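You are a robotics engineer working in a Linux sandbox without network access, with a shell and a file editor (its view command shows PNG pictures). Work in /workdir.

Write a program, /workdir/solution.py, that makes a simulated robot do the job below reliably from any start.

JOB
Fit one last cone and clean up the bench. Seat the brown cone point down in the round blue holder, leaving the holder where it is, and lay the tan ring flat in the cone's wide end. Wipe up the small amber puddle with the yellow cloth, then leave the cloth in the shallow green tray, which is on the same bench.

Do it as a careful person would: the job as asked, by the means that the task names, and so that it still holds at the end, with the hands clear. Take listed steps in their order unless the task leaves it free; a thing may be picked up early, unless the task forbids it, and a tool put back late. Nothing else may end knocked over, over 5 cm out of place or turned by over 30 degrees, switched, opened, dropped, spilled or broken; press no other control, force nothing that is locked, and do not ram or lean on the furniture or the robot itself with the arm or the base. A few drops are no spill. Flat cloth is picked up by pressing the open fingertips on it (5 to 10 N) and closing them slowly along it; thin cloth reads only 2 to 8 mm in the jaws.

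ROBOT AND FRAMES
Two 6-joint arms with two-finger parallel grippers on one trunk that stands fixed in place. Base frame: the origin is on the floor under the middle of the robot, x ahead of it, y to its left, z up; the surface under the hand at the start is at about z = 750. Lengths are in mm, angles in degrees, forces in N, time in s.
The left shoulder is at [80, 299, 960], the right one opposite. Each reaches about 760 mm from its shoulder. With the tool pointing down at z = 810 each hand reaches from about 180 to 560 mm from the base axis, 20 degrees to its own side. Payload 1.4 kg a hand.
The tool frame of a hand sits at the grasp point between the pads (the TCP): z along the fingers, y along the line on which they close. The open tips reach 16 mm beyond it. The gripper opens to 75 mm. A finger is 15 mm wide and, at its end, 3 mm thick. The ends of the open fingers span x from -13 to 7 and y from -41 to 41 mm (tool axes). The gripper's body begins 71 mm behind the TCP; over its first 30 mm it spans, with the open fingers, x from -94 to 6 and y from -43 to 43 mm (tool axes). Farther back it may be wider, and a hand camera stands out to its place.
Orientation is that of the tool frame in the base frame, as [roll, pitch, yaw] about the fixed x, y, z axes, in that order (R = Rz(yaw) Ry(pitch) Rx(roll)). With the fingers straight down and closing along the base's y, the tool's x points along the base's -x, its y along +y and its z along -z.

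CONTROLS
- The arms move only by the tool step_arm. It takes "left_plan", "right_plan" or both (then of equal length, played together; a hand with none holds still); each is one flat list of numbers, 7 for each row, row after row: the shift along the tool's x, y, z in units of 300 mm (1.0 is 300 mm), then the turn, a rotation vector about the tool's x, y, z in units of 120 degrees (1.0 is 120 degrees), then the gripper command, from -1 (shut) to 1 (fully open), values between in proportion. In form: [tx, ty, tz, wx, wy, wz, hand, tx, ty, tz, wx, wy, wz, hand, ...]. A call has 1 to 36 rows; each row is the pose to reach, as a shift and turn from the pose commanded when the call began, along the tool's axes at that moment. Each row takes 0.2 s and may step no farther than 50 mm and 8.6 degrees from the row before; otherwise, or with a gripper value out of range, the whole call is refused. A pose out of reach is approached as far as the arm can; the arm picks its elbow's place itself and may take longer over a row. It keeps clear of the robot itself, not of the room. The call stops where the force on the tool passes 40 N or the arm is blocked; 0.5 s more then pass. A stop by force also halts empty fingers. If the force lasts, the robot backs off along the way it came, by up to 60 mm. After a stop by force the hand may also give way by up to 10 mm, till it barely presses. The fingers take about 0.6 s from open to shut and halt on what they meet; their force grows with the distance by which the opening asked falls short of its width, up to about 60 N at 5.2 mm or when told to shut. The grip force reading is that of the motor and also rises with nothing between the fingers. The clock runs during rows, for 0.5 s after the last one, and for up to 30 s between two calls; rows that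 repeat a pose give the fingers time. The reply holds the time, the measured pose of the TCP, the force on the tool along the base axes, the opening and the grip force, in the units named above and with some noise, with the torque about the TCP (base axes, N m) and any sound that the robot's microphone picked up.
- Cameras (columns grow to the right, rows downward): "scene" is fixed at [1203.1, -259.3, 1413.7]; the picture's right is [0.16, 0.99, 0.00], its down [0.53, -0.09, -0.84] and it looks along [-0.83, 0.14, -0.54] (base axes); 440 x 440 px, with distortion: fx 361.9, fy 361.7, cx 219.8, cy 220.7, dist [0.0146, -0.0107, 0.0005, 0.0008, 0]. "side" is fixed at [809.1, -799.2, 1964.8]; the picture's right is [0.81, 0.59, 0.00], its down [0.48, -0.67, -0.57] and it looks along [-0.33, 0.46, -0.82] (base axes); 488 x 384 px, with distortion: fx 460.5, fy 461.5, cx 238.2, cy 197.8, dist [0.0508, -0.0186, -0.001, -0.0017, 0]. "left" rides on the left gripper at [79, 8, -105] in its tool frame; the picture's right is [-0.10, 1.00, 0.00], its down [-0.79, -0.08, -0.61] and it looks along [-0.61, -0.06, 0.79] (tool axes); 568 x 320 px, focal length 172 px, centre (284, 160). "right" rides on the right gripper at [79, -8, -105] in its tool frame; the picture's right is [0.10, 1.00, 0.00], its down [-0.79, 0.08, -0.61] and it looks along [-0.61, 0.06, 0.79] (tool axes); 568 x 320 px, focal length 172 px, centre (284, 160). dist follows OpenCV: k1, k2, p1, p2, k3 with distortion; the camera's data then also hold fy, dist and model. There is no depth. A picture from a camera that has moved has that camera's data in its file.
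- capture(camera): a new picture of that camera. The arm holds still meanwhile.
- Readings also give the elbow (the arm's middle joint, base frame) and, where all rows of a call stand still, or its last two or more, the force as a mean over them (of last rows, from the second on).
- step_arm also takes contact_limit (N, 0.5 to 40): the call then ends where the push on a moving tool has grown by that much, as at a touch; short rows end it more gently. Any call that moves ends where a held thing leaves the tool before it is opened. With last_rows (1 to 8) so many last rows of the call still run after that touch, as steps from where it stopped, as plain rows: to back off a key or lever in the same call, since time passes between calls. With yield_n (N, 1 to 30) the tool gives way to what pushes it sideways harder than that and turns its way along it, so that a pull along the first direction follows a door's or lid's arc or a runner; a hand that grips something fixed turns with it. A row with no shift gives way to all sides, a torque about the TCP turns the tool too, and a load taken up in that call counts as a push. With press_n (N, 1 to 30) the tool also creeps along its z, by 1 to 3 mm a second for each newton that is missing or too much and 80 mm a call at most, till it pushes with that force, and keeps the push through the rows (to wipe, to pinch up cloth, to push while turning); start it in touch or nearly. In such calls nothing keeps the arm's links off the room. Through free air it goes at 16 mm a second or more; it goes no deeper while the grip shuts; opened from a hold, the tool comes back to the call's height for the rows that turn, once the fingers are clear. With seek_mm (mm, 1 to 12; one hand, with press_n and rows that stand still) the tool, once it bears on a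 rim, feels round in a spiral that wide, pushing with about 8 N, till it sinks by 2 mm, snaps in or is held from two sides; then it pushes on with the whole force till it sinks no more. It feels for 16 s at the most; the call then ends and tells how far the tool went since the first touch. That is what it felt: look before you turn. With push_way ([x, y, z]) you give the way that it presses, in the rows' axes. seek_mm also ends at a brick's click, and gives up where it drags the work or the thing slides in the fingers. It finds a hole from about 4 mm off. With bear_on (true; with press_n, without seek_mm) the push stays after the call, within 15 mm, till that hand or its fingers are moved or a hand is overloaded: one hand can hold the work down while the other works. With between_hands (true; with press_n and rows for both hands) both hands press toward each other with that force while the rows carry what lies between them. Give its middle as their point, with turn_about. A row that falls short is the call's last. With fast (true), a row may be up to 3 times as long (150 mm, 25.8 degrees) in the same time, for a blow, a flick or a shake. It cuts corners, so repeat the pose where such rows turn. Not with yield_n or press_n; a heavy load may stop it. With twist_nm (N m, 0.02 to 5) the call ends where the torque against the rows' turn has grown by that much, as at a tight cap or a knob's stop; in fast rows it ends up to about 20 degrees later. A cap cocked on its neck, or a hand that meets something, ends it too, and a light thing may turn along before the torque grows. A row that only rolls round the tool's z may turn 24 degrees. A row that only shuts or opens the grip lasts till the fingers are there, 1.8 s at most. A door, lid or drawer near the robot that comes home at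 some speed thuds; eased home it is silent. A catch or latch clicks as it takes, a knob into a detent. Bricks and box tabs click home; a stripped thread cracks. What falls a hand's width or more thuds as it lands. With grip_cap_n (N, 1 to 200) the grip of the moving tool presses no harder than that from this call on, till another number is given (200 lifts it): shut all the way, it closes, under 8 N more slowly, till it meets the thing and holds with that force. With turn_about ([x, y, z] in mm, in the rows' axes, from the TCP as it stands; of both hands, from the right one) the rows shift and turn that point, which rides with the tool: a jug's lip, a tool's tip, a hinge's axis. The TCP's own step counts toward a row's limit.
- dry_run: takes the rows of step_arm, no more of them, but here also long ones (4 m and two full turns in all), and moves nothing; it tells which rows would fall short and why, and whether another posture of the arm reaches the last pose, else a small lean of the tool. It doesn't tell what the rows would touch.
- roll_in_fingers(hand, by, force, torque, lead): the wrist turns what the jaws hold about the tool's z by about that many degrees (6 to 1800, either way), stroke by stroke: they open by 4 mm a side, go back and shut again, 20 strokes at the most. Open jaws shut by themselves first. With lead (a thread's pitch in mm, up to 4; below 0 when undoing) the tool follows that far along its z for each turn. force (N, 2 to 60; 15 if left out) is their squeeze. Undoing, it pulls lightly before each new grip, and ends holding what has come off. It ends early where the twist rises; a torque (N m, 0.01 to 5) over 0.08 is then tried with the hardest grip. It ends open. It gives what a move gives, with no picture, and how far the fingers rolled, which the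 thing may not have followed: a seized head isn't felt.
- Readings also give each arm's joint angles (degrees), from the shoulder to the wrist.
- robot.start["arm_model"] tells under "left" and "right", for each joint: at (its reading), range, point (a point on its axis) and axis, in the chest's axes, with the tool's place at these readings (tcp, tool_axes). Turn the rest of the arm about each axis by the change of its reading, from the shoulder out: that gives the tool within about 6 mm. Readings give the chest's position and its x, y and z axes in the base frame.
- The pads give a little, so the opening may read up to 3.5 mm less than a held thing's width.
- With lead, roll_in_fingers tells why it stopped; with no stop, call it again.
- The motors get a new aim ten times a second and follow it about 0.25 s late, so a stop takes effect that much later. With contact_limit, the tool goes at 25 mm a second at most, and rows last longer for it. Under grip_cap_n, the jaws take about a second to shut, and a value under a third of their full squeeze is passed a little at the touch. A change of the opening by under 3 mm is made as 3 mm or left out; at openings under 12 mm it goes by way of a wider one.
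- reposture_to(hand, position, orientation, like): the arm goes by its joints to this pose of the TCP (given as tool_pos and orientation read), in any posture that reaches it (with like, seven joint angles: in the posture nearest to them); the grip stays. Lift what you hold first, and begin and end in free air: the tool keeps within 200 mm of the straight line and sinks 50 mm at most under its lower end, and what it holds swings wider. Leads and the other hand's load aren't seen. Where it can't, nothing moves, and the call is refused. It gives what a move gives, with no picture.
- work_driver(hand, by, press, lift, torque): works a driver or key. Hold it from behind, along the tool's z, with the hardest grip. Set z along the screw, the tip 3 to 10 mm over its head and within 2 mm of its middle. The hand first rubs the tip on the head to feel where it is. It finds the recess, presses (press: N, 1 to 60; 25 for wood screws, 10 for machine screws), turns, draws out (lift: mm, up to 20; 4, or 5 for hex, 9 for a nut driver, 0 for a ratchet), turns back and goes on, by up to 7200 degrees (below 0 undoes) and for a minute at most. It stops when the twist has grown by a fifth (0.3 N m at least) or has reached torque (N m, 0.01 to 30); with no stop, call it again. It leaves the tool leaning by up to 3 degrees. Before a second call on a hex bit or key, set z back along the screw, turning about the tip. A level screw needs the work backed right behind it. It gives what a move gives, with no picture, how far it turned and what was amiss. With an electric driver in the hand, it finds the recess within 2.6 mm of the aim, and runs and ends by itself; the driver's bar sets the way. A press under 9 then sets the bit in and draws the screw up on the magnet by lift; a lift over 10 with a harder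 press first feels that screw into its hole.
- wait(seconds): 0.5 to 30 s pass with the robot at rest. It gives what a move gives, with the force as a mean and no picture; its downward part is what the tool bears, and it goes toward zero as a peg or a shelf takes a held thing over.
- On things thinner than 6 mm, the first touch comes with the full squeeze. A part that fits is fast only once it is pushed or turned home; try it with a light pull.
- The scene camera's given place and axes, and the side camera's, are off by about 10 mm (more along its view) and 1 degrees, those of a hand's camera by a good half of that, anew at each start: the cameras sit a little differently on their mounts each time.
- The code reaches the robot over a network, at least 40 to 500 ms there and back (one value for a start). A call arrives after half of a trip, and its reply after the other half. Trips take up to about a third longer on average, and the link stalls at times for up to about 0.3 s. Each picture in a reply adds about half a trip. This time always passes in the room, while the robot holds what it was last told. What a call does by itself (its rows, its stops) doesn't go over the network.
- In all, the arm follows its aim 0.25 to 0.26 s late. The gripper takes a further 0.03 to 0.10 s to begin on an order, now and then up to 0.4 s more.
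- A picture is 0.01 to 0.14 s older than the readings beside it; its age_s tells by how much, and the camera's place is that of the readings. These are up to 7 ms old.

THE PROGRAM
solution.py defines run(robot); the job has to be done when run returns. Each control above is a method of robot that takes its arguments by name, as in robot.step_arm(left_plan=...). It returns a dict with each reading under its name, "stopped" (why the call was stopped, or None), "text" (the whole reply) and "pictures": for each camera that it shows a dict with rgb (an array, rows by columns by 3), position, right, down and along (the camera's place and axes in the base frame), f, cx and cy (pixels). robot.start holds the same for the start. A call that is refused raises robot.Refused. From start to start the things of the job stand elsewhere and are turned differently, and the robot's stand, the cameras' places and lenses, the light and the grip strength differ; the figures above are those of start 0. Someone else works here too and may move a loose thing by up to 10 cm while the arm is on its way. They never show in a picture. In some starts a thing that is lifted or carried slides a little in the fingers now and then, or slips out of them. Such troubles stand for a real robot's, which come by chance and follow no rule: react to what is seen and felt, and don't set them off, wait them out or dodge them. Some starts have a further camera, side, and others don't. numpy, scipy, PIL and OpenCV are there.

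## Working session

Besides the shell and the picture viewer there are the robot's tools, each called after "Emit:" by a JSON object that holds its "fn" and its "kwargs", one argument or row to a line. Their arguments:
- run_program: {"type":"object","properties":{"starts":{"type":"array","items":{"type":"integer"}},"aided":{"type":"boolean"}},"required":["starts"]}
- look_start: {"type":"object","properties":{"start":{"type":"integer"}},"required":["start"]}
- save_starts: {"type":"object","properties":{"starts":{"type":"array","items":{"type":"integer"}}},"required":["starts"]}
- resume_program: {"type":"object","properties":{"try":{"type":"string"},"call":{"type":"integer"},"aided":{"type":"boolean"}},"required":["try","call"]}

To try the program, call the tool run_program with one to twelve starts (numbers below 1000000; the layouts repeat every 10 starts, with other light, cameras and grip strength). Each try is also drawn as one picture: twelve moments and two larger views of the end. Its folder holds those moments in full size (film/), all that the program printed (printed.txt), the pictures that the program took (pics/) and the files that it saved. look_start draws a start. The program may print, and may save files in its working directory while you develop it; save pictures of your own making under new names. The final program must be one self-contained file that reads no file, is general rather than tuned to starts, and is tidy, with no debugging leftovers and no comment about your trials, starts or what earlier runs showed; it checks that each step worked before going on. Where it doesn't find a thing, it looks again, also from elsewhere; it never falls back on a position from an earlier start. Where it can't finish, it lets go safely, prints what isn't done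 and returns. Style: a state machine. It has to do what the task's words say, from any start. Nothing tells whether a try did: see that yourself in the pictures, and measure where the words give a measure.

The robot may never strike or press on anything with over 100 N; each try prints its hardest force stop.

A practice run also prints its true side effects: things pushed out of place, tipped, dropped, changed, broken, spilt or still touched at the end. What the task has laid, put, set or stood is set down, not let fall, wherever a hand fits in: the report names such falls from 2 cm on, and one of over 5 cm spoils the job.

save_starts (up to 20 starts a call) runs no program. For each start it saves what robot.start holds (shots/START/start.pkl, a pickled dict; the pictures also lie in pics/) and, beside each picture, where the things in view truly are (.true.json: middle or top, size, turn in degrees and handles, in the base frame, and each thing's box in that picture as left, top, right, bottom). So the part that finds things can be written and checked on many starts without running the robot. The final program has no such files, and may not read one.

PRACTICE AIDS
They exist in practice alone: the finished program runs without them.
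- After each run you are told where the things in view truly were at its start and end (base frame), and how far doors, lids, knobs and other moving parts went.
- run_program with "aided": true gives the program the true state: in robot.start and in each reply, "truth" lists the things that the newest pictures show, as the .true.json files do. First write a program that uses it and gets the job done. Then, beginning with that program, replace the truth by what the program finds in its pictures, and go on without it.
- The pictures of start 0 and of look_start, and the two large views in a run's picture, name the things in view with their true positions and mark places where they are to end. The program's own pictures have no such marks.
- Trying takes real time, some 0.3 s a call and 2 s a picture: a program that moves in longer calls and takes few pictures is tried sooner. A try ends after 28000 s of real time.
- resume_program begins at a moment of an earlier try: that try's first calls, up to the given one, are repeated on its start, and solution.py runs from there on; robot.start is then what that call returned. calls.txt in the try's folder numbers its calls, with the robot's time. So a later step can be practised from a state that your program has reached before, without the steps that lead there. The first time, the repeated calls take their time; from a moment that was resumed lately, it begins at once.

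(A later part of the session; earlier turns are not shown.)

```bash
cd /workdir; ls; wc -l src/* tools/*; cat src/a_geom.py
```

```text
pics
runs
shots
solution.py
src
start0
tools
view
  143 src/a_geom.py
  231 src/b_view.py
   40 src/base0.py
  245 src/c_world.py
   17 src/exp1.py
   34 src/exp2.py
   13 src/exp3.py
   43 tools/calib1.py
   46 tools/calib2.py
   12 tools/calib3.py
   20 tools/calib4.py
   16 tools/cols.py
   23 tools/cols2.py
    7 tools/crop.py
   52 tools/fing.py
   37 tools/kin.py
   13 tools/lib.py
   14 tools/mont.py
   18 tools/t1.py
   13 tools/truth.py
   96 tools/vis0.py
   14 tools/zoom.py
 1147 total
"""Seat the cone in its holder, lay the ring in it, wipe up the puddle, put the cloth in the tray.

Things are found by colour and measured by fitting their outlines.  The same outlines calibrate the
arms and cameras as the job goes on, so that all moves are planned in true bench coordinates.
Lengths are in mm, angles in degrees; a pose is a 4 x 4 matrix.
"""
from collections import namedtuple

import cv2
import numpy as np
from numpy.linalg import inv, norm
from scipy import ndimage
from scipy.spatial.transform import Rotation

BENCH = 750.0
UP = np.array([0.0, 0.0, 1.0])


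class Trouble(Exception):
    """A step cannot be carried on with."""


# ---------------------------------------------------------------- geometry

def turn(vector):
    return cv2.Rodrigues(np.radians(np.asarray(vector, float)))[0]


def turn_of(matrix):
    return Rotation.from_matrix(matrix[:3, :3]).as_rotvec(degrees=True)


def frame(axes=np.eye(3), at=(0, 0, 0)):
    pose = np.eye(4)
    pose[:3, :3], pose[:3, 3] = axes, at
    return pose


def shift(x=0.0, y=0.0, z=0.0):
    return frame(at=(x, y, z))


def spin(x=0.0, y=0.0, z=0.0):
    return frame(turn((x, y, z)))


def from_six(six):
    return frame(turn(six[3:]), six[:3])


def to_six(pose):
    return np.r_[pose[:3, 3], turn_of(pose)]


def nudged(pose, six):
    """The pose shifted, and turned about its own origin, along the base axes."""
    return frame(turn(six[3:]) @ pose[:3, :3], pose[:3, 3] + six[:3])


def gap(pose, goal):
    """The nudge that takes the pose to the goal."""
    return np.r_[goal[:3, 3] - pose[:3, 3], turn_of(goal[:3, :3] @ pose[:3, :3].T)]


def carry(pose, points):
    return np.asarray(points, float) @ pose[:3, :3].T + pose[:3, 3]


def standing(x, y, yaw, z=BENCH):
    return frame(turn((0, 0, yaw)), (x, y, z))


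def pointing_down(at, yaw=0.0, lean=0.0):
    """A tool pose; the fingers lean forward, away from the hand's camera."""
    return frame(turn((0, 0, yaw)) @ np.diag([-1.0, 1.0, -1.0]) @ turn((0, -lean, 0)), at)


def bearing(vector):
    return np.degrees(np.arctan2(vector[1], vector[0]))


def heading(angle):
    return np.array([np.cos(np.radians(angle)), np.sin(np.radians(angle)), 0.0])


def tilt_of(pose):
    return np.degrees(np.arccos(np.clip(pose[2, 2], -1, 1)))


def wrapped(angle, period=360.0):
    return (angle + period / 2) % period - period / 2


def slopes(function, x, step=1e-3):
    """A function's value and its Jacobian."""
    value = function(x)
    return value, np.array([(function(x + step * e) - value) / step for e in np.eye(len(x))]).T


# ---------------------------------------------------------------- shapes

def polygon(radius, z, sides=6, first=0.0):
    return np.array([radius * heading(first + 360 * k / sides) + z * UP for k in range(sides)])


def rounded_box(half_x, half_y, radius, z):
    return np.array([radius * heading(90 * k + a) + (sx * (half_x - radius), sy * (half_y - radius), z)
                     for k, (sx, sy) in enumerate(((1, 1), (-1, 1), (-1, -1), (1, -1)))
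                     for a in range(0, 91, 15)])


def arched_hexagon(corner, corner_z, flat, flat_z):
    ends, middles = polygon(corner, corner_z), polygon(flat, flat_z, first=30)
    return np.concatenate([ends * (1 - t) * (1 - 2 * t) + middles * 4 * t * (1 - t)
                           + np.roll(ends, -1, 0) * t * (2 * t - 1) for t in (0, .2, .4, .6, .8)])


CONE_HEIGHT, CONE_FLAT, CONE_SLOPE = 99.0, 35.3, 19.0
RING_HEIGHT, RING_WIDTH = 16.0, 58.0
HOLDER_HEIGHT = 52.0
TRAY_HALF, TRAY_HEIGHT = np.array([125.0, 150.0]), 50.0

# Convex parts in the thing's own frame (origin under its middle), the turn that leaves it alike,
# and the pixels by which its edge shows inside its true outline.
Shape = namedtuple("Shape", "parts period inset")
SHAPES = {
    "cone": Shape([np.r_[polygon(40.6, CONE_HEIGHT), polygon(2.1, 0)]], 60, 0.35),
    "holder": Shape([np.r_[polygon(40.2, 0, 48), polygon(40.2, 7.2, 48)],
                     np.r_[polygon(27.7, 0, 48), polygon(27.7, HOLDER_HEIGHT, 48)]], 60, 0.35),
    "socket": Shape([polygon(21.6, HOLDER_HEIGHT)], 60, 0.35),
    "ring": Shape([np.r_[arched_hexagon(33.5, 13, 29, RING_HEIGHT), polygon(27, 0)]], 60, 0.0),
    "tray": Shape([np.r_[rounded_box(125, 150, 15, 50), rounded_box(125, 150, 15, 45)],
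                   np.r_[rounded_box(118, 143, 12, 46), rounded_box(108, 133, 12, 0)]], 180, 0.0),
}

# A finger's outline as its hand's camera sees it, in tool axes, y counted from the pad's face.
FINGER = np.array([(7.7, 12.9, -30.5), (7.7, 6.9, -16.5), (7.7, 5.0, -8.5), (7.7, 3.7, -0.5),
                   (7.7, 2.6, 5.5), (7.7, 1.5, 11.5), (5.8, 0.2, 14.5), (-3.5, -0.2, 14.5),
                   (-7.0, -0.1, 11.5), (-13.3, 0.1, 5.5), (-19.1, 0.3, -0.5), (-26.6, 0.6, -10.5),
                   (-34.4, 0.8, -20.5), (-46.1, 1.3, -35.5)])
TIP = 16.0
```

```bash
cd /workdir; cat src/b_view.py
```

```text
# ---------------------------------------------------------------- pictures

# Hue range and least strength, in the plane of log(R/G) and log(G/B) measured from the bench.
COLOURS = {"cone": (-30, 27, 0.13), "ring": (33, 61, 0.13), "puddle": (61, 79, 0.17),
           "cloth": (79, 100, 0.40), "tray": (135, 180, 0.25), "holder": (-155, -110, 0.20)}
# The mix of R, G and B that rises where a thing ends; shadows don't show in the coloured mixes.
BRIGHTNESS = (0.3, 0.59, 0.11)
EDGE_MIX = {"ring": (-1.6, 0.0, 1.6), "tray": (1.0, -1.0, 0.0)}

Edges = namedtuple("Edges", "points pixels normals")
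Fit = namedtuple("Fit", "pose edges match seen")


class View:
    """One picture, its lens, the camera's pose as read and the colour of each pixel."""

    def __init__(self, camera, picture):
        self.camera = camera
        rgb = np.asarray(picture["rgb"], np.float32)
        self.size = np.array(rgb.shape[1::-1])
        self.focal = np.array([picture["f"], picture.get("fy", picture["f"])], float)
        self.centre = np.array([picture["cx"], picture["cy"]], float) - 0.5
        self.lens = np.array(picture.get("dist", np.zeros(5)), float)
        u, _, vt = np.linalg.svd(np.array([picture["right"], picture["down"], picture["along"]]).T)
        self.pose_read = frame(u @ vt, picture["position"])
        self.pose = self.pose_read
        self.joints = self.opening = None

        logs = np.log(cv2.GaussianBlur(rgb, (0, 0), 1.0) + 6)
        light, red, yellow = logs.mean(2), logs[..., 0] - logs[..., 1], logs[..., 1] - logs[..., 2]
        pale = (np.abs(red) < 0.25) & (np.abs(yellow) < 0.3)
        bench = pale & (light >= np.percentile(light[pale], 60))
        self.rgb = rgb / np.median(rgb[bench], axis=0)
        self.light, red, yellow = (x - np.median(x[bench]) for x in (light, red, yellow))
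        hue, strength = np.degrees(np.arctan2(yellow, red)), np.hypot(red, yellow)
        self.masks = {name: (hue > low) & (hue <= high) & (strength > least)
                      for name, (low, high, least) in COLOURS.items()}
        wide = cv2.GaussianBlur(red, (0, 0), 1.5)
        self.masks["cone"] = (self.masks["cone"] | (self.light < -1.7)) & (wide > 0.12) & (self.light < -0.7)
        for name in ("ring", "puddle", "tray", "holder", "cloth"):
            self.masks[name] &= (self.light > -2.0) & ~self.masks["cone"]
        coloured = np.any(list(self.masks.values()), axis=0)
        self.masks["finger"] = (self.light < -0.85) & ~coloured
        self.bare = ~coloured & ~self.masks["finger"]

    def project(self, points):
        """Pixels of points given in the camera's frame."""
        x = points[:, :2] / np.maximum(points[:, 2:], 1.0)
        if self.lens.any():
            k1, k2, p1, p2, k3 = self.lens
            (u, v), r2 = x.T, np.minimum((x ** 2).sum(1), 1.5)
            gain = 1 + k1 * r2 + k2 * r2 ** 2 + k3 * r2 ** 3
            x = np.c_[u * gain + 2 * p1 * u * v + p2 * (r2 + 2 * u * u),
                      v * gain + p1 * (r2 + 2 * v * v) + 2 * p2 * u * v]
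        return x * self.focal + self.centre

    def pixels_of(self, points):
        return self.project(carry(inv(self.pose), points))

    def on_level(self, pixels, z):
        """Where the rays through these pixels meet the level z."""
        x = (np.asarray(pixels, float).reshape(-1, 2) - self.centre) / self.focal
        if self.lens.any():
            x = cv2.undistortPoints(x[:, None], np.eye(3), self.lens)[:, 0]
        rays = np.c_[x, np.ones(len(x))] @ self.pose[:3, :3].T
        return self.pose[:3, 3] + rays * (z - self.pose[2, 3]) / np.minimum(rays[:, 2:], -1e-3)

    def inside(self, pixels, margin=3):
        return ((pixels >= margin) & (pixels <= self.size - 1 - margin)).all(-1)

    @staticmethod
    def sample(image, pixels):
        pixels = pixels.astype(np.float32).reshape(len(pixels), -1, 2)
        return cv2.remap(image.astype(np.float32), pixels[..., 0], pixels[..., 1], cv2.INTER_LINEAR,
                         borderMode=cv2.BORDER_REPLICATE)

    def blobs(self, name, least=12):
        """Masks of the connected patches of a colour, the largest first."""
        mask = cv2.morphologyEx(self.masks[name].astype(np.uint8), cv2.MORPH_OPEN, np.ones((3, 3)))
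        count, labels, stats, _ = cv2.connectedComponentsWithStats(mask)
        order = sorted(range(1, count), key=lambda k: -stats[k, cv2.CC_STAT_AREA])
        return [labels == k for k in order[:12] if stats[k, cv2.CC_STAT_AREA] >= least]

    def silhouette(self, name, pose):
        image = np.zeros(self.light.shape, np.uint8)
        for part in SHAPES[name].parts:
            pixels = np.clip(self.pixels_of(carry(pose, part)), -3000, 3000)
            cv2.fillConvexPoly(image, cv2.convexHull(np.round(pixels * 8).astype(np.int32)), 1, shift=3)
        return image > 0

    def outline(self, name, relative):
        """Points of a thing that lie on its outline, and the outward normals there."""
        parts = [(part, carry(relative, part)) for part in SHAPES[name].parts]
        if min(near[:, 2].min() for _, near in parts) < 15:
            return np.zeros((0, 3)), np.zeros((0, 2))
        hulls = [cv2.convexHull(self.project(near).astype(np.float32), returnPoints=False)[:, 0]
                 for _, near in parts]
        shapes = [self.project(near[hull]) for (_, near), hull in zip(parts, hulls)]
        points, normals = [], []
        for (part, near), hull, corners in zip(parts, hulls, shapes):
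            sides = np.roll(corners, -1, 0) - corners
            lengths = np.maximum(norm(sides, axis=1), 1e-6)
            ends = np.cumsum(lengths)
            along = np.arange(0.5, ends[-1], max(2.0, ends[-1] / 150))
            k = np.searchsorted(ends, along)
            t = (1 - (ends[k] - along) / lengths[k])[:, None]
            pixels = corners[k] + sides[k] * t
            normal = sides[k, ::-1] * (1, -1) / lengths[k, None]
            normal *= np.sign(((pixels - corners.mean(0)) * normal).sum(1))[:, None]
            free = np.ones(len(k), bool)
            for other in shapes:
                if other is not corners:
                    free &= [cv2.pointPolygonTest(other.astype(np.float32), tuple(p), True) < -2 for p in pixels]
            first, second = hull[k], np.roll(hull, -1)[k]
            t = t * near[first, 2:] / (t * near[first, 2:] + (1 - t) * near[second, 2:])
            points.append((part[first] * (1 - t) + part[second] * t)[free])
            normals.append(normal[free])
        return np.concatenate(points), np.concatenate(normals)

    def edges(self, name, relative, points, normals, reach):
        """The edges in the picture that lie nearest to these points of an outline."""
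        if not len(points):
            return Edges(points, normals, normals)
        pixels = self.project(carry(relative, points))
        start, good = np.zeros(len(pixels)), np.ones(len(pixels), bool)
        if name != "socket":
            t = np.arange(-reach - 1, reach + 1.01, 0.5)
            within = self.sample(self.masks[name], pixels[:, None] + normals[:, None] * t[:, None]) > 0.5
            cost = np.where(within[:, :-1] & ~within[:, 1:], np.abs(t[:-1]), np.inf)
            start, good = t[cost.argmin(1)] + 0.25, np.isfinite(cost.min(1))
        t = np.arange(-4, 4.01, 0.25)
        line = pixels[:, None] + normals[:, None] * (start[:, None] + t)[..., None]
        image = self.rgb @ np.float32(EDGE_MIX.get(name, BRIGHTNESS))
        sideways = normals[:, None, ::-1] * (1, -1)
        profile = np.mean([self.sample(image, line + sideways * k) for k in (-1, 0, 1)], axis=0)
        rise = ndimage.gaussian_filter1d(profile, 2.0, axis=1, order=1) * (np.abs(t) < 2.3)
        k, rows = rise.argmax(1).clip(1, len(t) - 2), np.arange(len(pixels))
        before, peak, after = rise[rows, k - 1], rise[rows, k], rise[rows, k + 1]
        good &= (peak > (0.004 if name == "socket" else 0.008)) & (before > 0) & (after > 0)
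        fine = np.clip(0.5 * (before - after) / np.minimum(before - 2 * peak + after, -1e-9), -1, 1)
        found = pixels + normals * (start + t[k] + 0.25 * fine)[:, None]
        good &= self.inside(found)
        beyond = found + 3 * normals
        if name == "socket":
            for side in (beyond, found - 2 * normals):
                good &= self.sample(self.masks["holder"], side)[:, 0] > 0.9
        elif name in EDGE_MIX:
            good &= self.sample(self.light, beyond)[:, 0] > -1.25
        else:
            good &= self.sample(self.light, beyond)[:, 0] > -0.7
        inset = SHAPES[name].inset if name in SHAPES else 0.0
        return Edges(points[good], (found + inset * normals)[good], normals[good])

    def misfit(self, relative, edges):
        return ((self.project(carry(relative, edges.points)) - edges.pixels) * edges.normals).sum(1)

    def thing_edges(self, name, pose, reach):
        relative = inv(self.pose) @ pose
        return self.edges(name, relative, *self.outline(name, relative), reach)

    def finger_edges(self, relative, reach):
        """Edges of both fingers; relative is the tool's pose in the camera's frame."""
        points, normals = [], []
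        corners = FINGER if self.opening > 30 else FINGER[:7]
        for side in (1, -1):
            line = (corners + (0, self.opening / 2, 0)) * (1, side, 1)
            pixels = self.project(carry(relative, line))
            for k in range(len(line) - 1):
                step = pixels[k + 1] - pixels[k]
                count = max(1, int(norm(step) / 1.5))
                points += [line[k] + (line[k + 1] - line[k]) * (j + 0.5) / count for j in range(count)]
                normals += [side * step[::-1] * (-1, 1) / norm(step)] * count
        return self.edges("finger", relative, np.array(points), np.array(normals), reach)

    def agreement(self, name, pose):
        """How well a thing's silhouette and its colour overlap, and what share of it shows."""
        shape, colour = self.silhouette(name, pose), self.masks[name]
        both = (shape & colour).sum()
        if both < 10:
            return 0.0, 0.0
        inner = cv2.erode(shape.astype(np.uint8), np.ones((3, 3))) > 0
        outer = cv2.dilate(shape.astype(np.uint8), np.ones((5, 5))) > 0
        _, labels = cv2.connectedComponents(colour.astype(np.uint8))
        spill = np.isin(labels, np.unique(labels[inner & colour])) & ~outer
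        whole = sum(cv2.contourArea(cv2.convexHull(self.pixels_of(carry(pose, part)).astype(np.float32)))
                    for part in SHAPES[name].parts[:1])
        return both / (both + (inner & self.bare).sum() + spill.sum()), both / max(whole, shape.sum())

    def fit(self, name, guess, spread, reaches=(10, 6, 4, 3, 2, 2)):
        """Fit a thing's outline from a guessed pose; spread is the doubt in its six directions."""
        six, to_camera = np.zeros(6), inv(self.pose)
        for reach in reaches:
            edges = self.thing_edges(name, nudged(guess, six), reach)
            if len(edges.points) < 10:
                return Fit(guess, edges, 0.0, 0.0)
            six = refine(lambda x: self.misfit(to_camera @ nudged(guess, x), edges), six, spread, reach)
        pose = nudged(guess, six)
        close = np.abs(self.misfit(to_camera @ pose, edges)) < 0.8
        match, seen = self.agreement(name, pose)
        return Fit(pose, edges, match * close.mean(), seen)

    def socket_edges(self, holder):
        """The turn of the holder's six-sided socket and its edges, if they show."""
        best = None
        for angle in range(0, 60, 4):
            pose = holder @ spin(z=angle)
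            edges = self.thing_edges("socket", pose, 2)
            off = np.abs(self.misfit(inv(self.pose) @ pose, edges))
            score = np.exp(-off ** 2 / 0.5).sum()
            if best is None or score > best[0]:
                best = score, pose, edges
        score, pose, edges = best
        total = len(self.outline("socket", inv(self.pose) @ pose)[0])
        return (pose, edges) if total >= 28 and score > 0.4 * total else None


def edge_weights(misfit, scale=0.4):
    """Robust weights; neighbouring points of an outline err alike, so many count as few."""
    return 1 / (1 + (misfit / scale) ** 2) / 0.3 ** 2 / max(1.0, len(misfit) / 14)


def refine(misfit, x, spread, reach):
    """A few robust Gauss-Newton steps, with x held to zero as firmly as spread says."""
    prior = np.diag(1 / np.square(np.asarray(spread, float)))
    for _ in range(3):
        value, jacobian = slopes(misfit, x)
        weighted = jacobian.T * edge_weights(value, 0.2 * reach)
        x = x - np.linalg.solve(weighted @ jacobian + prior, weighted @ value + prior @ x)
    return x
```

```bash
cd /workdir; cat src/c_world.py; cat tools/lib.py tools/t1.py; cat src/base0.py
```

```text
# ---------------------------------------------------------------- arm geometry

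class Chain:
    """An arm's joints, from the model that the robot gives."""

    def __init__(self, start, hand):
        model, chest = start["arm_model"][hand], np.array(start["chest position"], float)
        self.used = [k for k, axis in enumerate(model["axis"]) if norm(axis) > 0.5]
        self.rest = np.array(model["at"], float)[self.used]
        self.limits = np.array(model["range"], float)[self.used]
        self.points = np.array(model["point"], float)[self.used] + chest
        self.axes = np.array([np.divide(model["axis"][k], norm(model["axis"][k])) for k in self.used])
        u, _, vt = np.linalg.svd(np.array(model["tool_axes"], float).T)
        self.tool = frame(u @ vt, model["tcp"] + chest)
        self.shoulder = self.points[0]

    def links(self, joints):
        """The motion of each link from its rest."""
        motions, motion = [], np.eye(4)
        for point, axis, angle in zip(self.points, self.axes, joints - self.rest):
            axes = turn(axis * angle)
            motion = motion @ frame(axes, point - axes @ point)
            motions.append(motion)
        return motions

    def pose(self, joints):
        return self.links(joints)[-1] @ self.tool

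    def solve(self, goal):
        """Joint angles for a tool pose, and the degrees left to the nearest limit (below 0: none)."""
        joints, scale = self.rest.copy(), np.array([1, 1, 1, 3, 3, 3.0])
        side = self.axes[0, 2]
        joints[0] = side * bearing(goal[:3, 3] - self.shoulder)
        for _ in range(40):
            links = self.links(joints)
            pose = links[-1] @ self.tool
            error = gap(pose, goal) * scale
            if norm(error) < 0.02:
                return joints, min((joints - self.limits[:, 0]).min(), (self.limits[:, 1] - joints).min())
            columns = []
            for link, point, axis in zip(links, self.points, self.axes):
                axis = link[:3, :3] @ axis
                columns.append(np.r_[np.radians(np.cross(axis, pose[:3, 3] - carry(link, point))), axis] * scale)
            jacobian = np.array(columns).T
            step = np.linalg.solve(jacobian.T @ jacobian + 0.01 * np.eye(6), jacobian.T @ error)
            joints = np.clip(joints + step * min(1.0, 20 / np.abs(step).max()), *self.limits.T)
        return joints, -norm(error)


# ---------------------------------------------------------------- what is known

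HANDS = ("left", "right")
THINGS = ("holder", "tray", "cone", "ring")
# Doubt at the start.  An arm: six joint offsets, a shift of its foot, its camera's mount.
ARM_DOUBT = [0.6, 0.6, 0.7, 2.7, 2.7, 2.7, 12, 12, 8, 3.5, 3.5, 5.5, 0.5, 0.5, 0.5]
CAMERA_DOUBT = [7, 7, 12, 0.8, 0.8, 0.8]
HAND_WOBBLE, CAMERA_WOBBLE = [0.6] * 3 + [0.15] * 3, [0.3] * 3 + [0.03] * 3
FREE = np.array([300.0, 300.0, 100.0])


class World:
    """A Kalman filter over the errors of arms and cameras and the places of the standing things."""

    def __init__(self, start):
        self.chains = {hand: Chain(start, hand) for hand in HANDS}
        doubts = {**dict.fromkeys(HANDS, ARM_DOUBT), "scene": CAMERA_DOUBT, "side": CAMERA_DOUBT,
                  **dict.fromkeys(THINGS, FREE)}
        ends = np.cumsum([len(doubt) for doubt in doubts.values()])
        self.slot = {name: np.arange(end - len(doubt), end) for (name, doubt), end in zip(doubts.items(), ends)}
        self.x = np.zeros(ends[-1])
        self.cov = np.diag(np.concatenate(list(doubts.values())) ** 2.0)
        self.known = set()
        self.mounts = {hand: inv(pose_read(start, hand)) @ View(hand, start["pictures"][hand]).pose_read
                       for hand in HANDS}

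    def place(self, name):
        return standing(*self.x[self.slot[name]])

    def doubt(self, name):
        return np.sqrt(np.diag(self.cov)[self.slot[name]])

    def correction(self, hand, joints, errors=None):
        """What takes a tool pose as read to the true one."""
        errors = self.x[self.slot[hand]] if errors is None else errors
        chain = self.chains[hand]
        return shift(*errors[6:9]) @ chain.pose(joints + errors[:6]) @ inv(chain.pose(joints))

    def as_read(self, hand, true):
        """What the arm reads at a true tool pose, and the degrees left to its nearest limit."""
        errors, chain = self.x[self.slot[hand]], self.chains[hand]
        joints = chain.solve(shift(*-errors[6:9]) @ true)
        if joints[1] < 0:
            return true, joints[1]
        joints = joints[0] - errors[:6]
        return chain.pose(joints), min((joints - chain.limits[:, 0]).min(), (chain.limits[:, 1] - joints).min())

    def mount(self, hand, errors=None):
        errors = self.x[self.slot[hand]] if errors is None else errors
        return self.mounts[hand] @ from_six(errors[9:])

    def camera(self, view, errors=None):
        errors = self.x[self.slot[view.camera]] if errors is None else errors
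        if view.camera in HANDS:
            return self.correction(view.camera, view.joints, errors) @ view.pose_read @ from_six(errors[9:])
        return view.pose_read @ from_six(errors)

    def measure_mount(self, view):
        """Learn from the empty fingers in the picture how the camera sits on its hand."""
        hand, slot = view.camera, self.slot[view.camera][9:]
        doubt, start = np.array(ARM_DOUBT[9:]), self.x[slot]
        six = np.zeros(6)
        for reach in (12, 8, 5, 3, 2, 2):
            edges = view.finger_edges(inv(self.mounts[hand] @ from_six(start + six)), reach)
            if len(edges.points) < 40:
                return

            def misfit(x):
                return view.misfit(inv(self.mounts[hand] @ from_six(start + x)), edges)
            six = refine(misfit, six, doubt, reach)
        value, jacobian = slopes(misfit, six)
        if np.median(np.abs(value)) < 0.3:
            rows = np.zeros((len(value), len(self.x)))
            rows[:, slot] = jacobian
            self.x, self.cov = informed(self.x, self.cov, rows, jacobian @ six - value, edge_weights(value))

    def update(self, view, fits):
        """Take in the outlines of things that stand on the bench; returns those that were believed."""
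        fits = dict(fits)
        while fits:
            x, cov, slots, worst, cost = self.solve(view, fits)
            if cost < 1.0:
                break
            del fits[worst]
        else:
            return set()
        for name in sorted(fits, key=THINGS.index):
            old, new = self.slot[name], slots[name]
            if name in self.known:
                rows = np.zeros((3, len(x)))
                rows[:, old], rows[:, new] = -np.eye(3), np.eye(3)
                change = x[new] - x[old]
                change[2] = wrapped(change[2], SHAPES[name].period)
                noise = np.array([0.3, 0.3, 0.7]) ** 2
                spread = rows @ cov @ rows.T + np.diag(noise)
                if change @ np.linalg.solve(spread, change) < 30:
                    x, cov = informed(x, cov, rows, -change, 1 / noise)
            order = np.arange(len(x))
            order[old], order[new] = new, old
            x, cov = x[order], cov[np.ix_(order, order)]
            self.known.add(name)
        size = len(self.x)
        self.x, self.cov = x[:size], cov[:size, :size]
        view.pose = self.camera(view) @ from_six(x[size:size + 6])
        return set(fits)

    def solve(self, view, fits):
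        """The state enlarged by this picture's own pose error and fresh places of the things in it."""
        size, own = len(self.x), self.slot[view.camera]
        wobble = np.arange(size, size + 6)
        slots = {name: size + 6 + 3 * k + np.arange(3) for k, name in enumerate(fits)}
        outlines = {name: fit.edges for name, fit in fits.items()}
        places = []
        for name, fit in fits.items():
            pose = fit.pose
            socket = view.socket_edges(pose) if name == "holder" else None
            if socket:
                pose = socket[0]
                undo = inv(pose) @ fit.pose
                outer = fit.edges._replace(points=carry(undo, fit.edges.points))
                outlines[name] = Edges(*map(np.concatenate, zip(outer, socket[1])))
            places.append((*pose[:2, 3], bearing(pose[:, 0])))
            if name == "holder":
                round_holder = not socket
        prior = np.concatenate([self.x, np.zeros(6), *places])
        doubts = np.r_[HAND_WOBBLE if view.camera in HANDS else CAMERA_WOBBLE, np.tile(FREE, len(fits))]
        prior_cov = np.zeros((len(prior),) * 2)
        prior_cov[:size, :size], prior_cov[size:, size:] = self.cov, np.diag(doubts ** 2)
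        free = np.concatenate([own, wobble, *slots.values()])
        bounds = np.cumsum([len(edges.points) for edges in outlines.values()])[:-1]

        def misfit(part):
            state = prior.copy()
            state[free] = part
            to_camera = inv(self.camera(view, state[own]) @ from_six(state[wobble]))
            if "holder" in fits and round_holder:
                state[slots["holder"][2]] = prior[slots["holder"][2]]
            return np.concatenate([view.misfit(to_camera @ standing(*state[slots[name]]), edges)
                                   for name, edges in outlines.items()])

        x = prior
        for scale in (8, 4, 2, 1, 0.5, 0.4, 0.4):
            value, jacobian = slopes(misfit, x[free])
            rows = np.zeros((len(value), len(x)))
            rows[:, free] = jacobian
            weights = np.concatenate([edge_weights(part, scale) for part in np.split(value, bounds)])
            x, cov = informed(prior, prior_cov, rows, rows @ (x - prior) - value, weights)
        left = dict(zip(outlines, (np.percentile(np.abs(part), 70) for part in np.split(misfit(x[free]), bounds))))
        worst = max(left, key=left.get)
        strain = (x - prior)[:size + 6]
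        strain = strain @ np.linalg.solve(prior_cov[:size + 6, :size + 6], strain)
        return x, cov, slots, worst, max(left[worst] / 0.8, strain / 60)


def informed(x, cov, rows, change, weights):
    """A Gaussian belief after measuring that rows @ (new x - x) equals change."""
    weighted = rows.T * weights
    cov = np.linalg.solve(np.eye(len(x)) + cov @ weighted @ rows, cov)
    cov = (cov + cov.T) / 2
    return x + cov @ weighted @ change, cov


def pose_read(reading, hand):
    axes = Rotation.from_euler("xyz", reading[hand + "_orientation"], degrees=True).as_matrix()
    return frame(axes, reading[hand + "_tool_pos"])


# ---------------------------------------------------------------- finding things

MIDDLE_HEIGHT = {"cone": 75.0, "holder": 25.0, "ring": 12.0, "tray": 35.0}


def on_work_area(point):
    return 130 < point[0] < 850 and abs(point[1]) < 680


def find_standing(view, name, hint=None):
    """The best fit of a thing that stands upright on the bench, or None."""
    spread = (100, 100, 12, 3, 3, 30)
    if hint is not None:
        fit = view.fit(name, hint, spread, (5, 3, 2, 2))
        if fit.match > 0.75 and fit.seen > 0.3:
            return fit
    best, period = None, SHAPES[name].period
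    for blob in view.blobs(name)[:5]:
        middle = np.argwhere(blob).mean(0)[::-1]
        at = view.on_level(middle, BENCH + MIDDLE_HEIGHT[name])[0]
        if not on_work_area(at) or not 0.25 < blob.sum() / max(view.silhouette(name, standing(*at[:2], 0)).sum(), 1) < 2.5:
            continue
        for yaw in np.arange(0, period, {"holder": period, "tray": 30}.get(name, 20)):
            fit = view.fit(name, standing(*at[:2], yaw), spread, (20, 14, 10, 6, 4, 3, 2, 2)[0 if name == "tray" else 2:])
            if fit.match > 0.6 and fit.seen > 0.4 and (best is None or fit.match > best.match):
                best = fit
    return best


import pickle,glob,sys,time
exec(''.join(open(f'/workdir/src/{n}.py').read() for n in ('a_geom','b_view','c_world')))
np.set_printoptions(precision=2, suppress=True, linewidth=200)
NAMES={'cone':'brown cone','holder':'cone holder','ring':'tan ring','tray':'green packing tray'}
def mkview(W,r,cam):
    v=View(cam,r['pictures'][cam])
    if cam in HANDS: v.joints=np.array(r[cam+'_joint angles'])[W.chains[cam].used]; v.opening=r[cam+'_gripper_width']
    v.pose=W.camera(v); return v
def draw(view,obs,scale=2):
    im=cv2.resize((255*np.clip(view.rgb*.7,0,1)**.7).astype(np.uint8)[...,::-1],None,fx=scale,fy=scale,interpolation=cv2.INTER_CUBIC)
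    for uv,col in obs:
        for q in uv: cv2.circle(im,tuple(np.round(((q+.5)*scale-.5)*8).astype(int).tolist()),7,col,-1,cv2.LINE_AA,3)
    return im
import sys; sys.path.insert(0,'tools')
from lib import *
out=[]
for st in range(10):
    log=pickle.load(open(f'runs/003_start{st}/log.pkl','rb')); W=World(log[0][1]); th=log[0][1]['truthall']; t0=time.time(); line=''
    for i,(tag,r) in enumerate(log):
        if tag not in('cap','start'): continue
        for cam in r['pictures']:
            v=mkview(W,r,cam)
            if cam in HANDS and i<8: W.measure_mount(v); v.pose=W.camera(v)
            fits={n:f for n in THINGS for f in [find_standing(v,n,W.place(n) if n in W.known else None)] if f}
            ok=W.update(v,fits)
            line+=' '+cam[0]+':'+''.join(n[0].upper() if n in ok else n[0] for n in fits)
            if ok: out.append((st,i,cam,v.pose,{n:W.place(n) for n in ok}))
    print(st,f'{time.time()-t0:.0f}s',line)
    h=gap(standing(*th['cone holder']['centre'][:2],0),W.place('holder'))[:2]
    print('   ',[(n,np.round(np.r_[W.x[W.slot[n]][:2]-th[NAMES[n]]['centre'][:2]-h*(n!='holder'),wrapped(W.x[W.slot[n]][2]-th[NAMES[n]]['yaw'],SHAPES[n].period)],1).tolist()) for n in THINGS])
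pickle.dump(out,open('view/t1.pkl','wb'))
import numpy as np, pickle, time, os
from scipy.spatial.transform import Rotation as Rot
np.set_printoptions(precision=2, suppress=True, linewidth=200)
def rpy(o): return Rot.from_euler('xyz', o, degrees=True).as_matrix()
def down(yaw=0., pitch=0., roll=0.):
    R = Rot.from_euler('z', yaw, degrees=True).as_matrix() @ np.diag([-1., 1., -1.])
    return R @ Rot.from_euler('y', pitch, degrees=True).as_matrix() @ Rot.from_euler('x', roll, degrees=True).as_matrix()
class Dev:
    def __init__(s, robot):
        s.robot = robot; s.last = robot.start; s.grip = {'left': 1., 'right': 1.}; s.log = []
        s.truth = {}; s.cmd = {}
        s.note(robot.start, 'start')
        s.cmd = {h: s.pose(h) for h in s.grip}
    def note(s, r, tag):
        s.last = {**s.last, **r}
        for t in r.get('truth', []) or []: s.truth[t['name']] = t
        s.log.append((tag, {**s.last, 'cmd': dict(s.cmd), 'truthall': dict(s.truth)}))
        return r
    def pose(s, h): return np.array(s.last[h + '_tool_pos']), rpy(s.last[h + '_orientation'])
    def move(s, h, p=None, R=None, grip=None, step=30., astep=7., hold=0, **kw):
        p0, R0 = s.cmd[h]
        p = p0 if p is None else np.array(p, float); R = R0 if R is None else R
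        d = R0.T @ (p - p0); w = Rot.from_matrix(R0.T @ R).as_rotvec(degrees=True)
        s.cmd[h] = (p, R)
        if grip is not None: s.grip[h] = grip
        n = int(max(1, np.ceil(np.linalg.norm(d) / step), np.ceil(np.linalg.norm(w) / astep)))
        n = min(n, 36 - hold)
        rows = []
        for k in list(range(1, n + 1)) + [n] * hold:
            rows += list(d * k / n / 300) + list(w * k / n / 120) + [s.grip[h]]
        t0 = time.time()
        r = s.robot.step_arm(**{h + '_plan': [float(x) for x in rows]}, **kw)
        s.note(r, 'move')
        pm, Rm = s.pose(h)
        print(f"t={r['t']:.1f} {h} pos", pm, 'err', pm - p, Rot.from_matrix(Rm @ R.T).as_rotvec(degrees=True), 'F', np.array(r[h + '_ft_force']), 'w', r[h + '_gripper_width'], r[h + '_gripper_force'], 'stop', r['stopped'], f'{time.time()-t0:.1f}s')
        return r
    def cap(s, c):
        r = s.robot.capture(camera=c); s.note(r, 'cap'); return r
    def save(s, name='log.pkl'):
        pickle.dump(s.log, open(name, 'wb'))
```

View /workdir/start0/pics/000_scene.png

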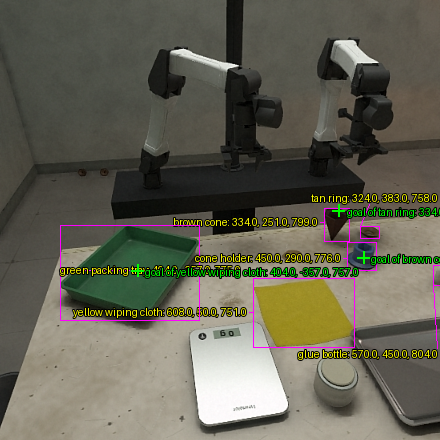

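```bash
cd /workdir; ls runs runs/003_start0/pics view; cat tools/mont.py tools/crop.py tools/zoom.py tools/truth.py; cat tools/calib4.py; cat src/exp2.py
```

```text
runs:
002_start0
003_start0
003_start1
003_start2
003_start3
003_start4
003_start5
003_start6
003_start7
003_start8
003_start9
006_start1

runs/003_start0/pics:
000_left.json
000_left.png
000_right.json
000_right.png
000_scene.json
000_scene.png
000_side.json
000_side.png
003_left.json
003_left.png
006_left.json
006_left.png
008_left.json
008_left.png
010_left.json
010_left.png
013_left.json
013_left.png
015_left.json
015_left.png
018_left.json
018_left.png
020_left.json
020_left.png
022_left.json
022_left.png
025_left.json
025_left.png
027_left.json
027_left.png
029_left.json
029_left.png
031_left.json
031_left.png
034_left.json
034_left.png
036_left.json
036_left.png
038_left.json
038_left.png
040_left.json
040_left.png
043_left.json
043_left.png
045_right.json
045_right.png
047_right.json
047_right.png
050_right.json
050_right.png
052_right.json
052_right.png
055_right.json
055_right.png
057_right.json
057_right.png
058_scene.json
058_scene.png

view:
a.png
b.png
cal1.pkl
cal2.pkl
t1.pkl
import sys,cv2,numpy as np
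def mont(files,out,cols,scale=1.0,labels=None):
    ims=[cv2.imread(f) if isinstance(f,str) else f for f in files]
    ims=[cv2.resize(i,None,fx=scale,fy=scale,interpolation=cv2.INTER_CUBIC) for i in ims]
    h=max(i.shape[0] for i in ims); w=max(i.shape[1] for i in ims)
    rows=(len(ims)+cols-1)//cols
    M=np.zeros((rows*h,cols*w,3),np.uint8)
    for k,i in enumerate(ims):
        r,c=divmod(k,cols); M[r*h:r*h+i.shape[0],c*w:c*w+i.shape[1]]=i
        lab=labels[k] if labels else (files[k][-28:] if isinstance(files[k],str) else str(k))
        cv2.putText(M,lab,(c*w+3,r*h+12),0,0.4,(0,255,255),1)
    cv2.imwrite(out,M)
if __name__=='__main__':
    mont(sys.argv[4:],sys.argv[1],int(sys.argv[2]),float(sys.argv[3]))
import sys,cv2,numpy as np
sys.path.insert(0,'/workdir/tools')
from mont import mont
def crop(f,cx,cy,w,h,g=0.6):
    im=cv2.imread(f) if isinstance(f,str) else f
    c=cv2.getRectSubPix(im,(w,h),(float(cx),float(cy)))
    return (255*(c/255.)**g).astype(np.uint8)
import sys,cv2,json,numpy as np
sys.path.insert(0,'tools')
from mont import mont
ims=[];labs=[]
for s in [0,1,3,5,6,8]:
  for cam in ['scene','left','right']:
    im=cv2.imread(f'shots/{s}/pics/000_{cam}.png')
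    th=json.load(open(f'shots/{s}/pics/000_{cam}.true.json'))['things']
    b=np.array([t['box'] for t in th if t['name'] in('brown cone','tan ring','cone holder') and 'box' in t])
    cx=(b[:,0].min()+b[:,2].max())//2; cy=(b[:,1].min()+b[:,3].max())//2
    c=cv2.getRectSubPix(im,(150,110),(float(cx),float(cy)))
    c=(255*(c/255.)**0.7).astype(np.uint8)
    ims.append(c);labs.append(f'{s} {cam}')
mont(ims[:9],'view/a.png',3,4,labs[:9]);mont(ims[9:],'view/b.png',3,4,labs[9:])
import json,glob,pickle,sys
def truth(s):
    d={}
    for f in glob.glob(f'/workdir/shots/{s}/pics/*.true.json'):
        for t in json.load(open(f))['things']:
            d.setdefault(t['name'],t)
    return d
if __name__=='__main__':
  for s in range(20):
    d=truth(s); st=pickle.load(open(f'/workdir/shots/{s}/start.pkl','rb'))
    print('---',s,list(st['pictures']),st['left_tool_pos'],st['right_tool_pos'],st['chest position'], st['pictures']['scene']['position'], st['pictures']['scene']['rgb'].shape, st['pictures']['left']['rgb'].shape, st['pictures']['left']['f'])
    for n,t in sorted(d.items()):
        print('  ',n,t.get('centre',t.get('top')),t.get('size'),t.get('yaw'),t.get('tilt'),t.get('foot_top_z'),t.get('corners',''))
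import sys; sys.path.insert(0,'tools')
from vis0 import *
from kin import Kin
p,objs,use=pickle.load(open('view/cal2.pkl','rb'))
def delta(K,q,dq):
    q2=q.copy(); q2[K.J]+=dq
    p0,R0=K.fk(q); p1,R1=K.fk(q2); return T(R1,p1)@inv(T(R0,p0))
for st in range(10):
    log=pickle.load(open(f'runs/003_start{st}/log.pkl','rb')); K=Kin(log[0][1],'left'); D=[]
    for d in use:
        if d['st']!=st: continue
        r=log[d['i']][1]; v=View(r['pictures']['left']); D.append((np.array(r['left_joint angles']),v.T,d['C'],d['i']))
    def f(x,raw=False):
        out=[V6(inv(C)@T(p=x[12:15])@delta(K,q,x[:6])@Tr@X6(x[6:12])) for q,Tr,C,i in D]
        if raw: return np.array(out)
        return np.r_[(np.array(out)/[.5,.5,.5,.15,.15,.15]).ravel(),x/np.r_[[3]*6,[4]*3,[.5]*3,[20]*3]]
    r=least_squares(f,np.zeros(15),loss='soft_l1'); e=f(r.x,True)
    K0=delta(K,K.at.copy(),r.x[:6]); 
    print(st,'dq',r.x[:6],'mount',r.x[6:12],'base',r.x[12:],'rms',np.sqrt((e**2).mean(0)),'at start',ap(K0,K.tcp)-K.tcp+r.x[12:])
    if st in(4,): print(np.c_[[d[3] for d in D],e])
def run(robot):
    D = Dev(robot)
    c = np.array(D.truth['brown cone']['centre']); h = np.array(D.truth['cone holder']['centre']); g = np.array(D.truth['tan ring']['centre'])
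    cl = np.array(D.truth['yellow wiping cloth']['centre']); tr = np.array(D.truth['green packing tray']['centre'])
    def look(a, p, R, grip=None):
        D.move(a, p, R, grip=grip, hold=4 if grip is not None else 1); D.cap(a)
    D.move('right', [280, -250, 1000], down())
    m = (c + h + g) / 3
    look('left', [m[0], m[1], 950], down())
    look('left', [m[0], m[1], 950], down(), -1)
    look('left', [m[0], m[1], 950], down(), 0)
    look('left', [m[0], m[1], 950], down(), 1)
    look('left', [m[0], m[1], 930], down(35))
    look('left', [m[0], m[1], 930], down(-35))
    look('left', [m[0] + 60, m[1], 930], down(0, -15))
    look('left', [c[0], c[1] + 30, 910], down(0, 0, 20))
    look('left', [c[0], c[1] - 30, 910], down(0, 0, -20))
    look('left', [c[0], c[1], 890], down(-15))
    look('left', [c[0] + 30, c[1], 890], down(-15))
    look('left', [h[0] + 20, h[1], 890], down(-5))
    look('left', [h[0] - 20, h[1], 900], down(20))
    look('left', [g[0], g[1], 900], down(0))
    look('left', [g[0] + 10, g[1] + 20, 850], down(0))
    look('left', [g[0], g[1] + 10, 805], down(0))
    look('left', [g[0], g[1] + 10, 950], down(0))
    look('left', [250, 400, 1000], down(0))
    look('right', [380, 0, 950], down(40, -15))
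    look('right', [380, 0, 950], down(40, -15), -1)
    look('right', [380, 0, 950], down(40, -15), 1)
    look('right', [500, -50, 900], down(30, -30))
    look('right', [520, -80, 830], down(25, -30))
    look('right', [tr[0], tr[1], 950], down(0))
    D.cap('scene')
    D.save()
```

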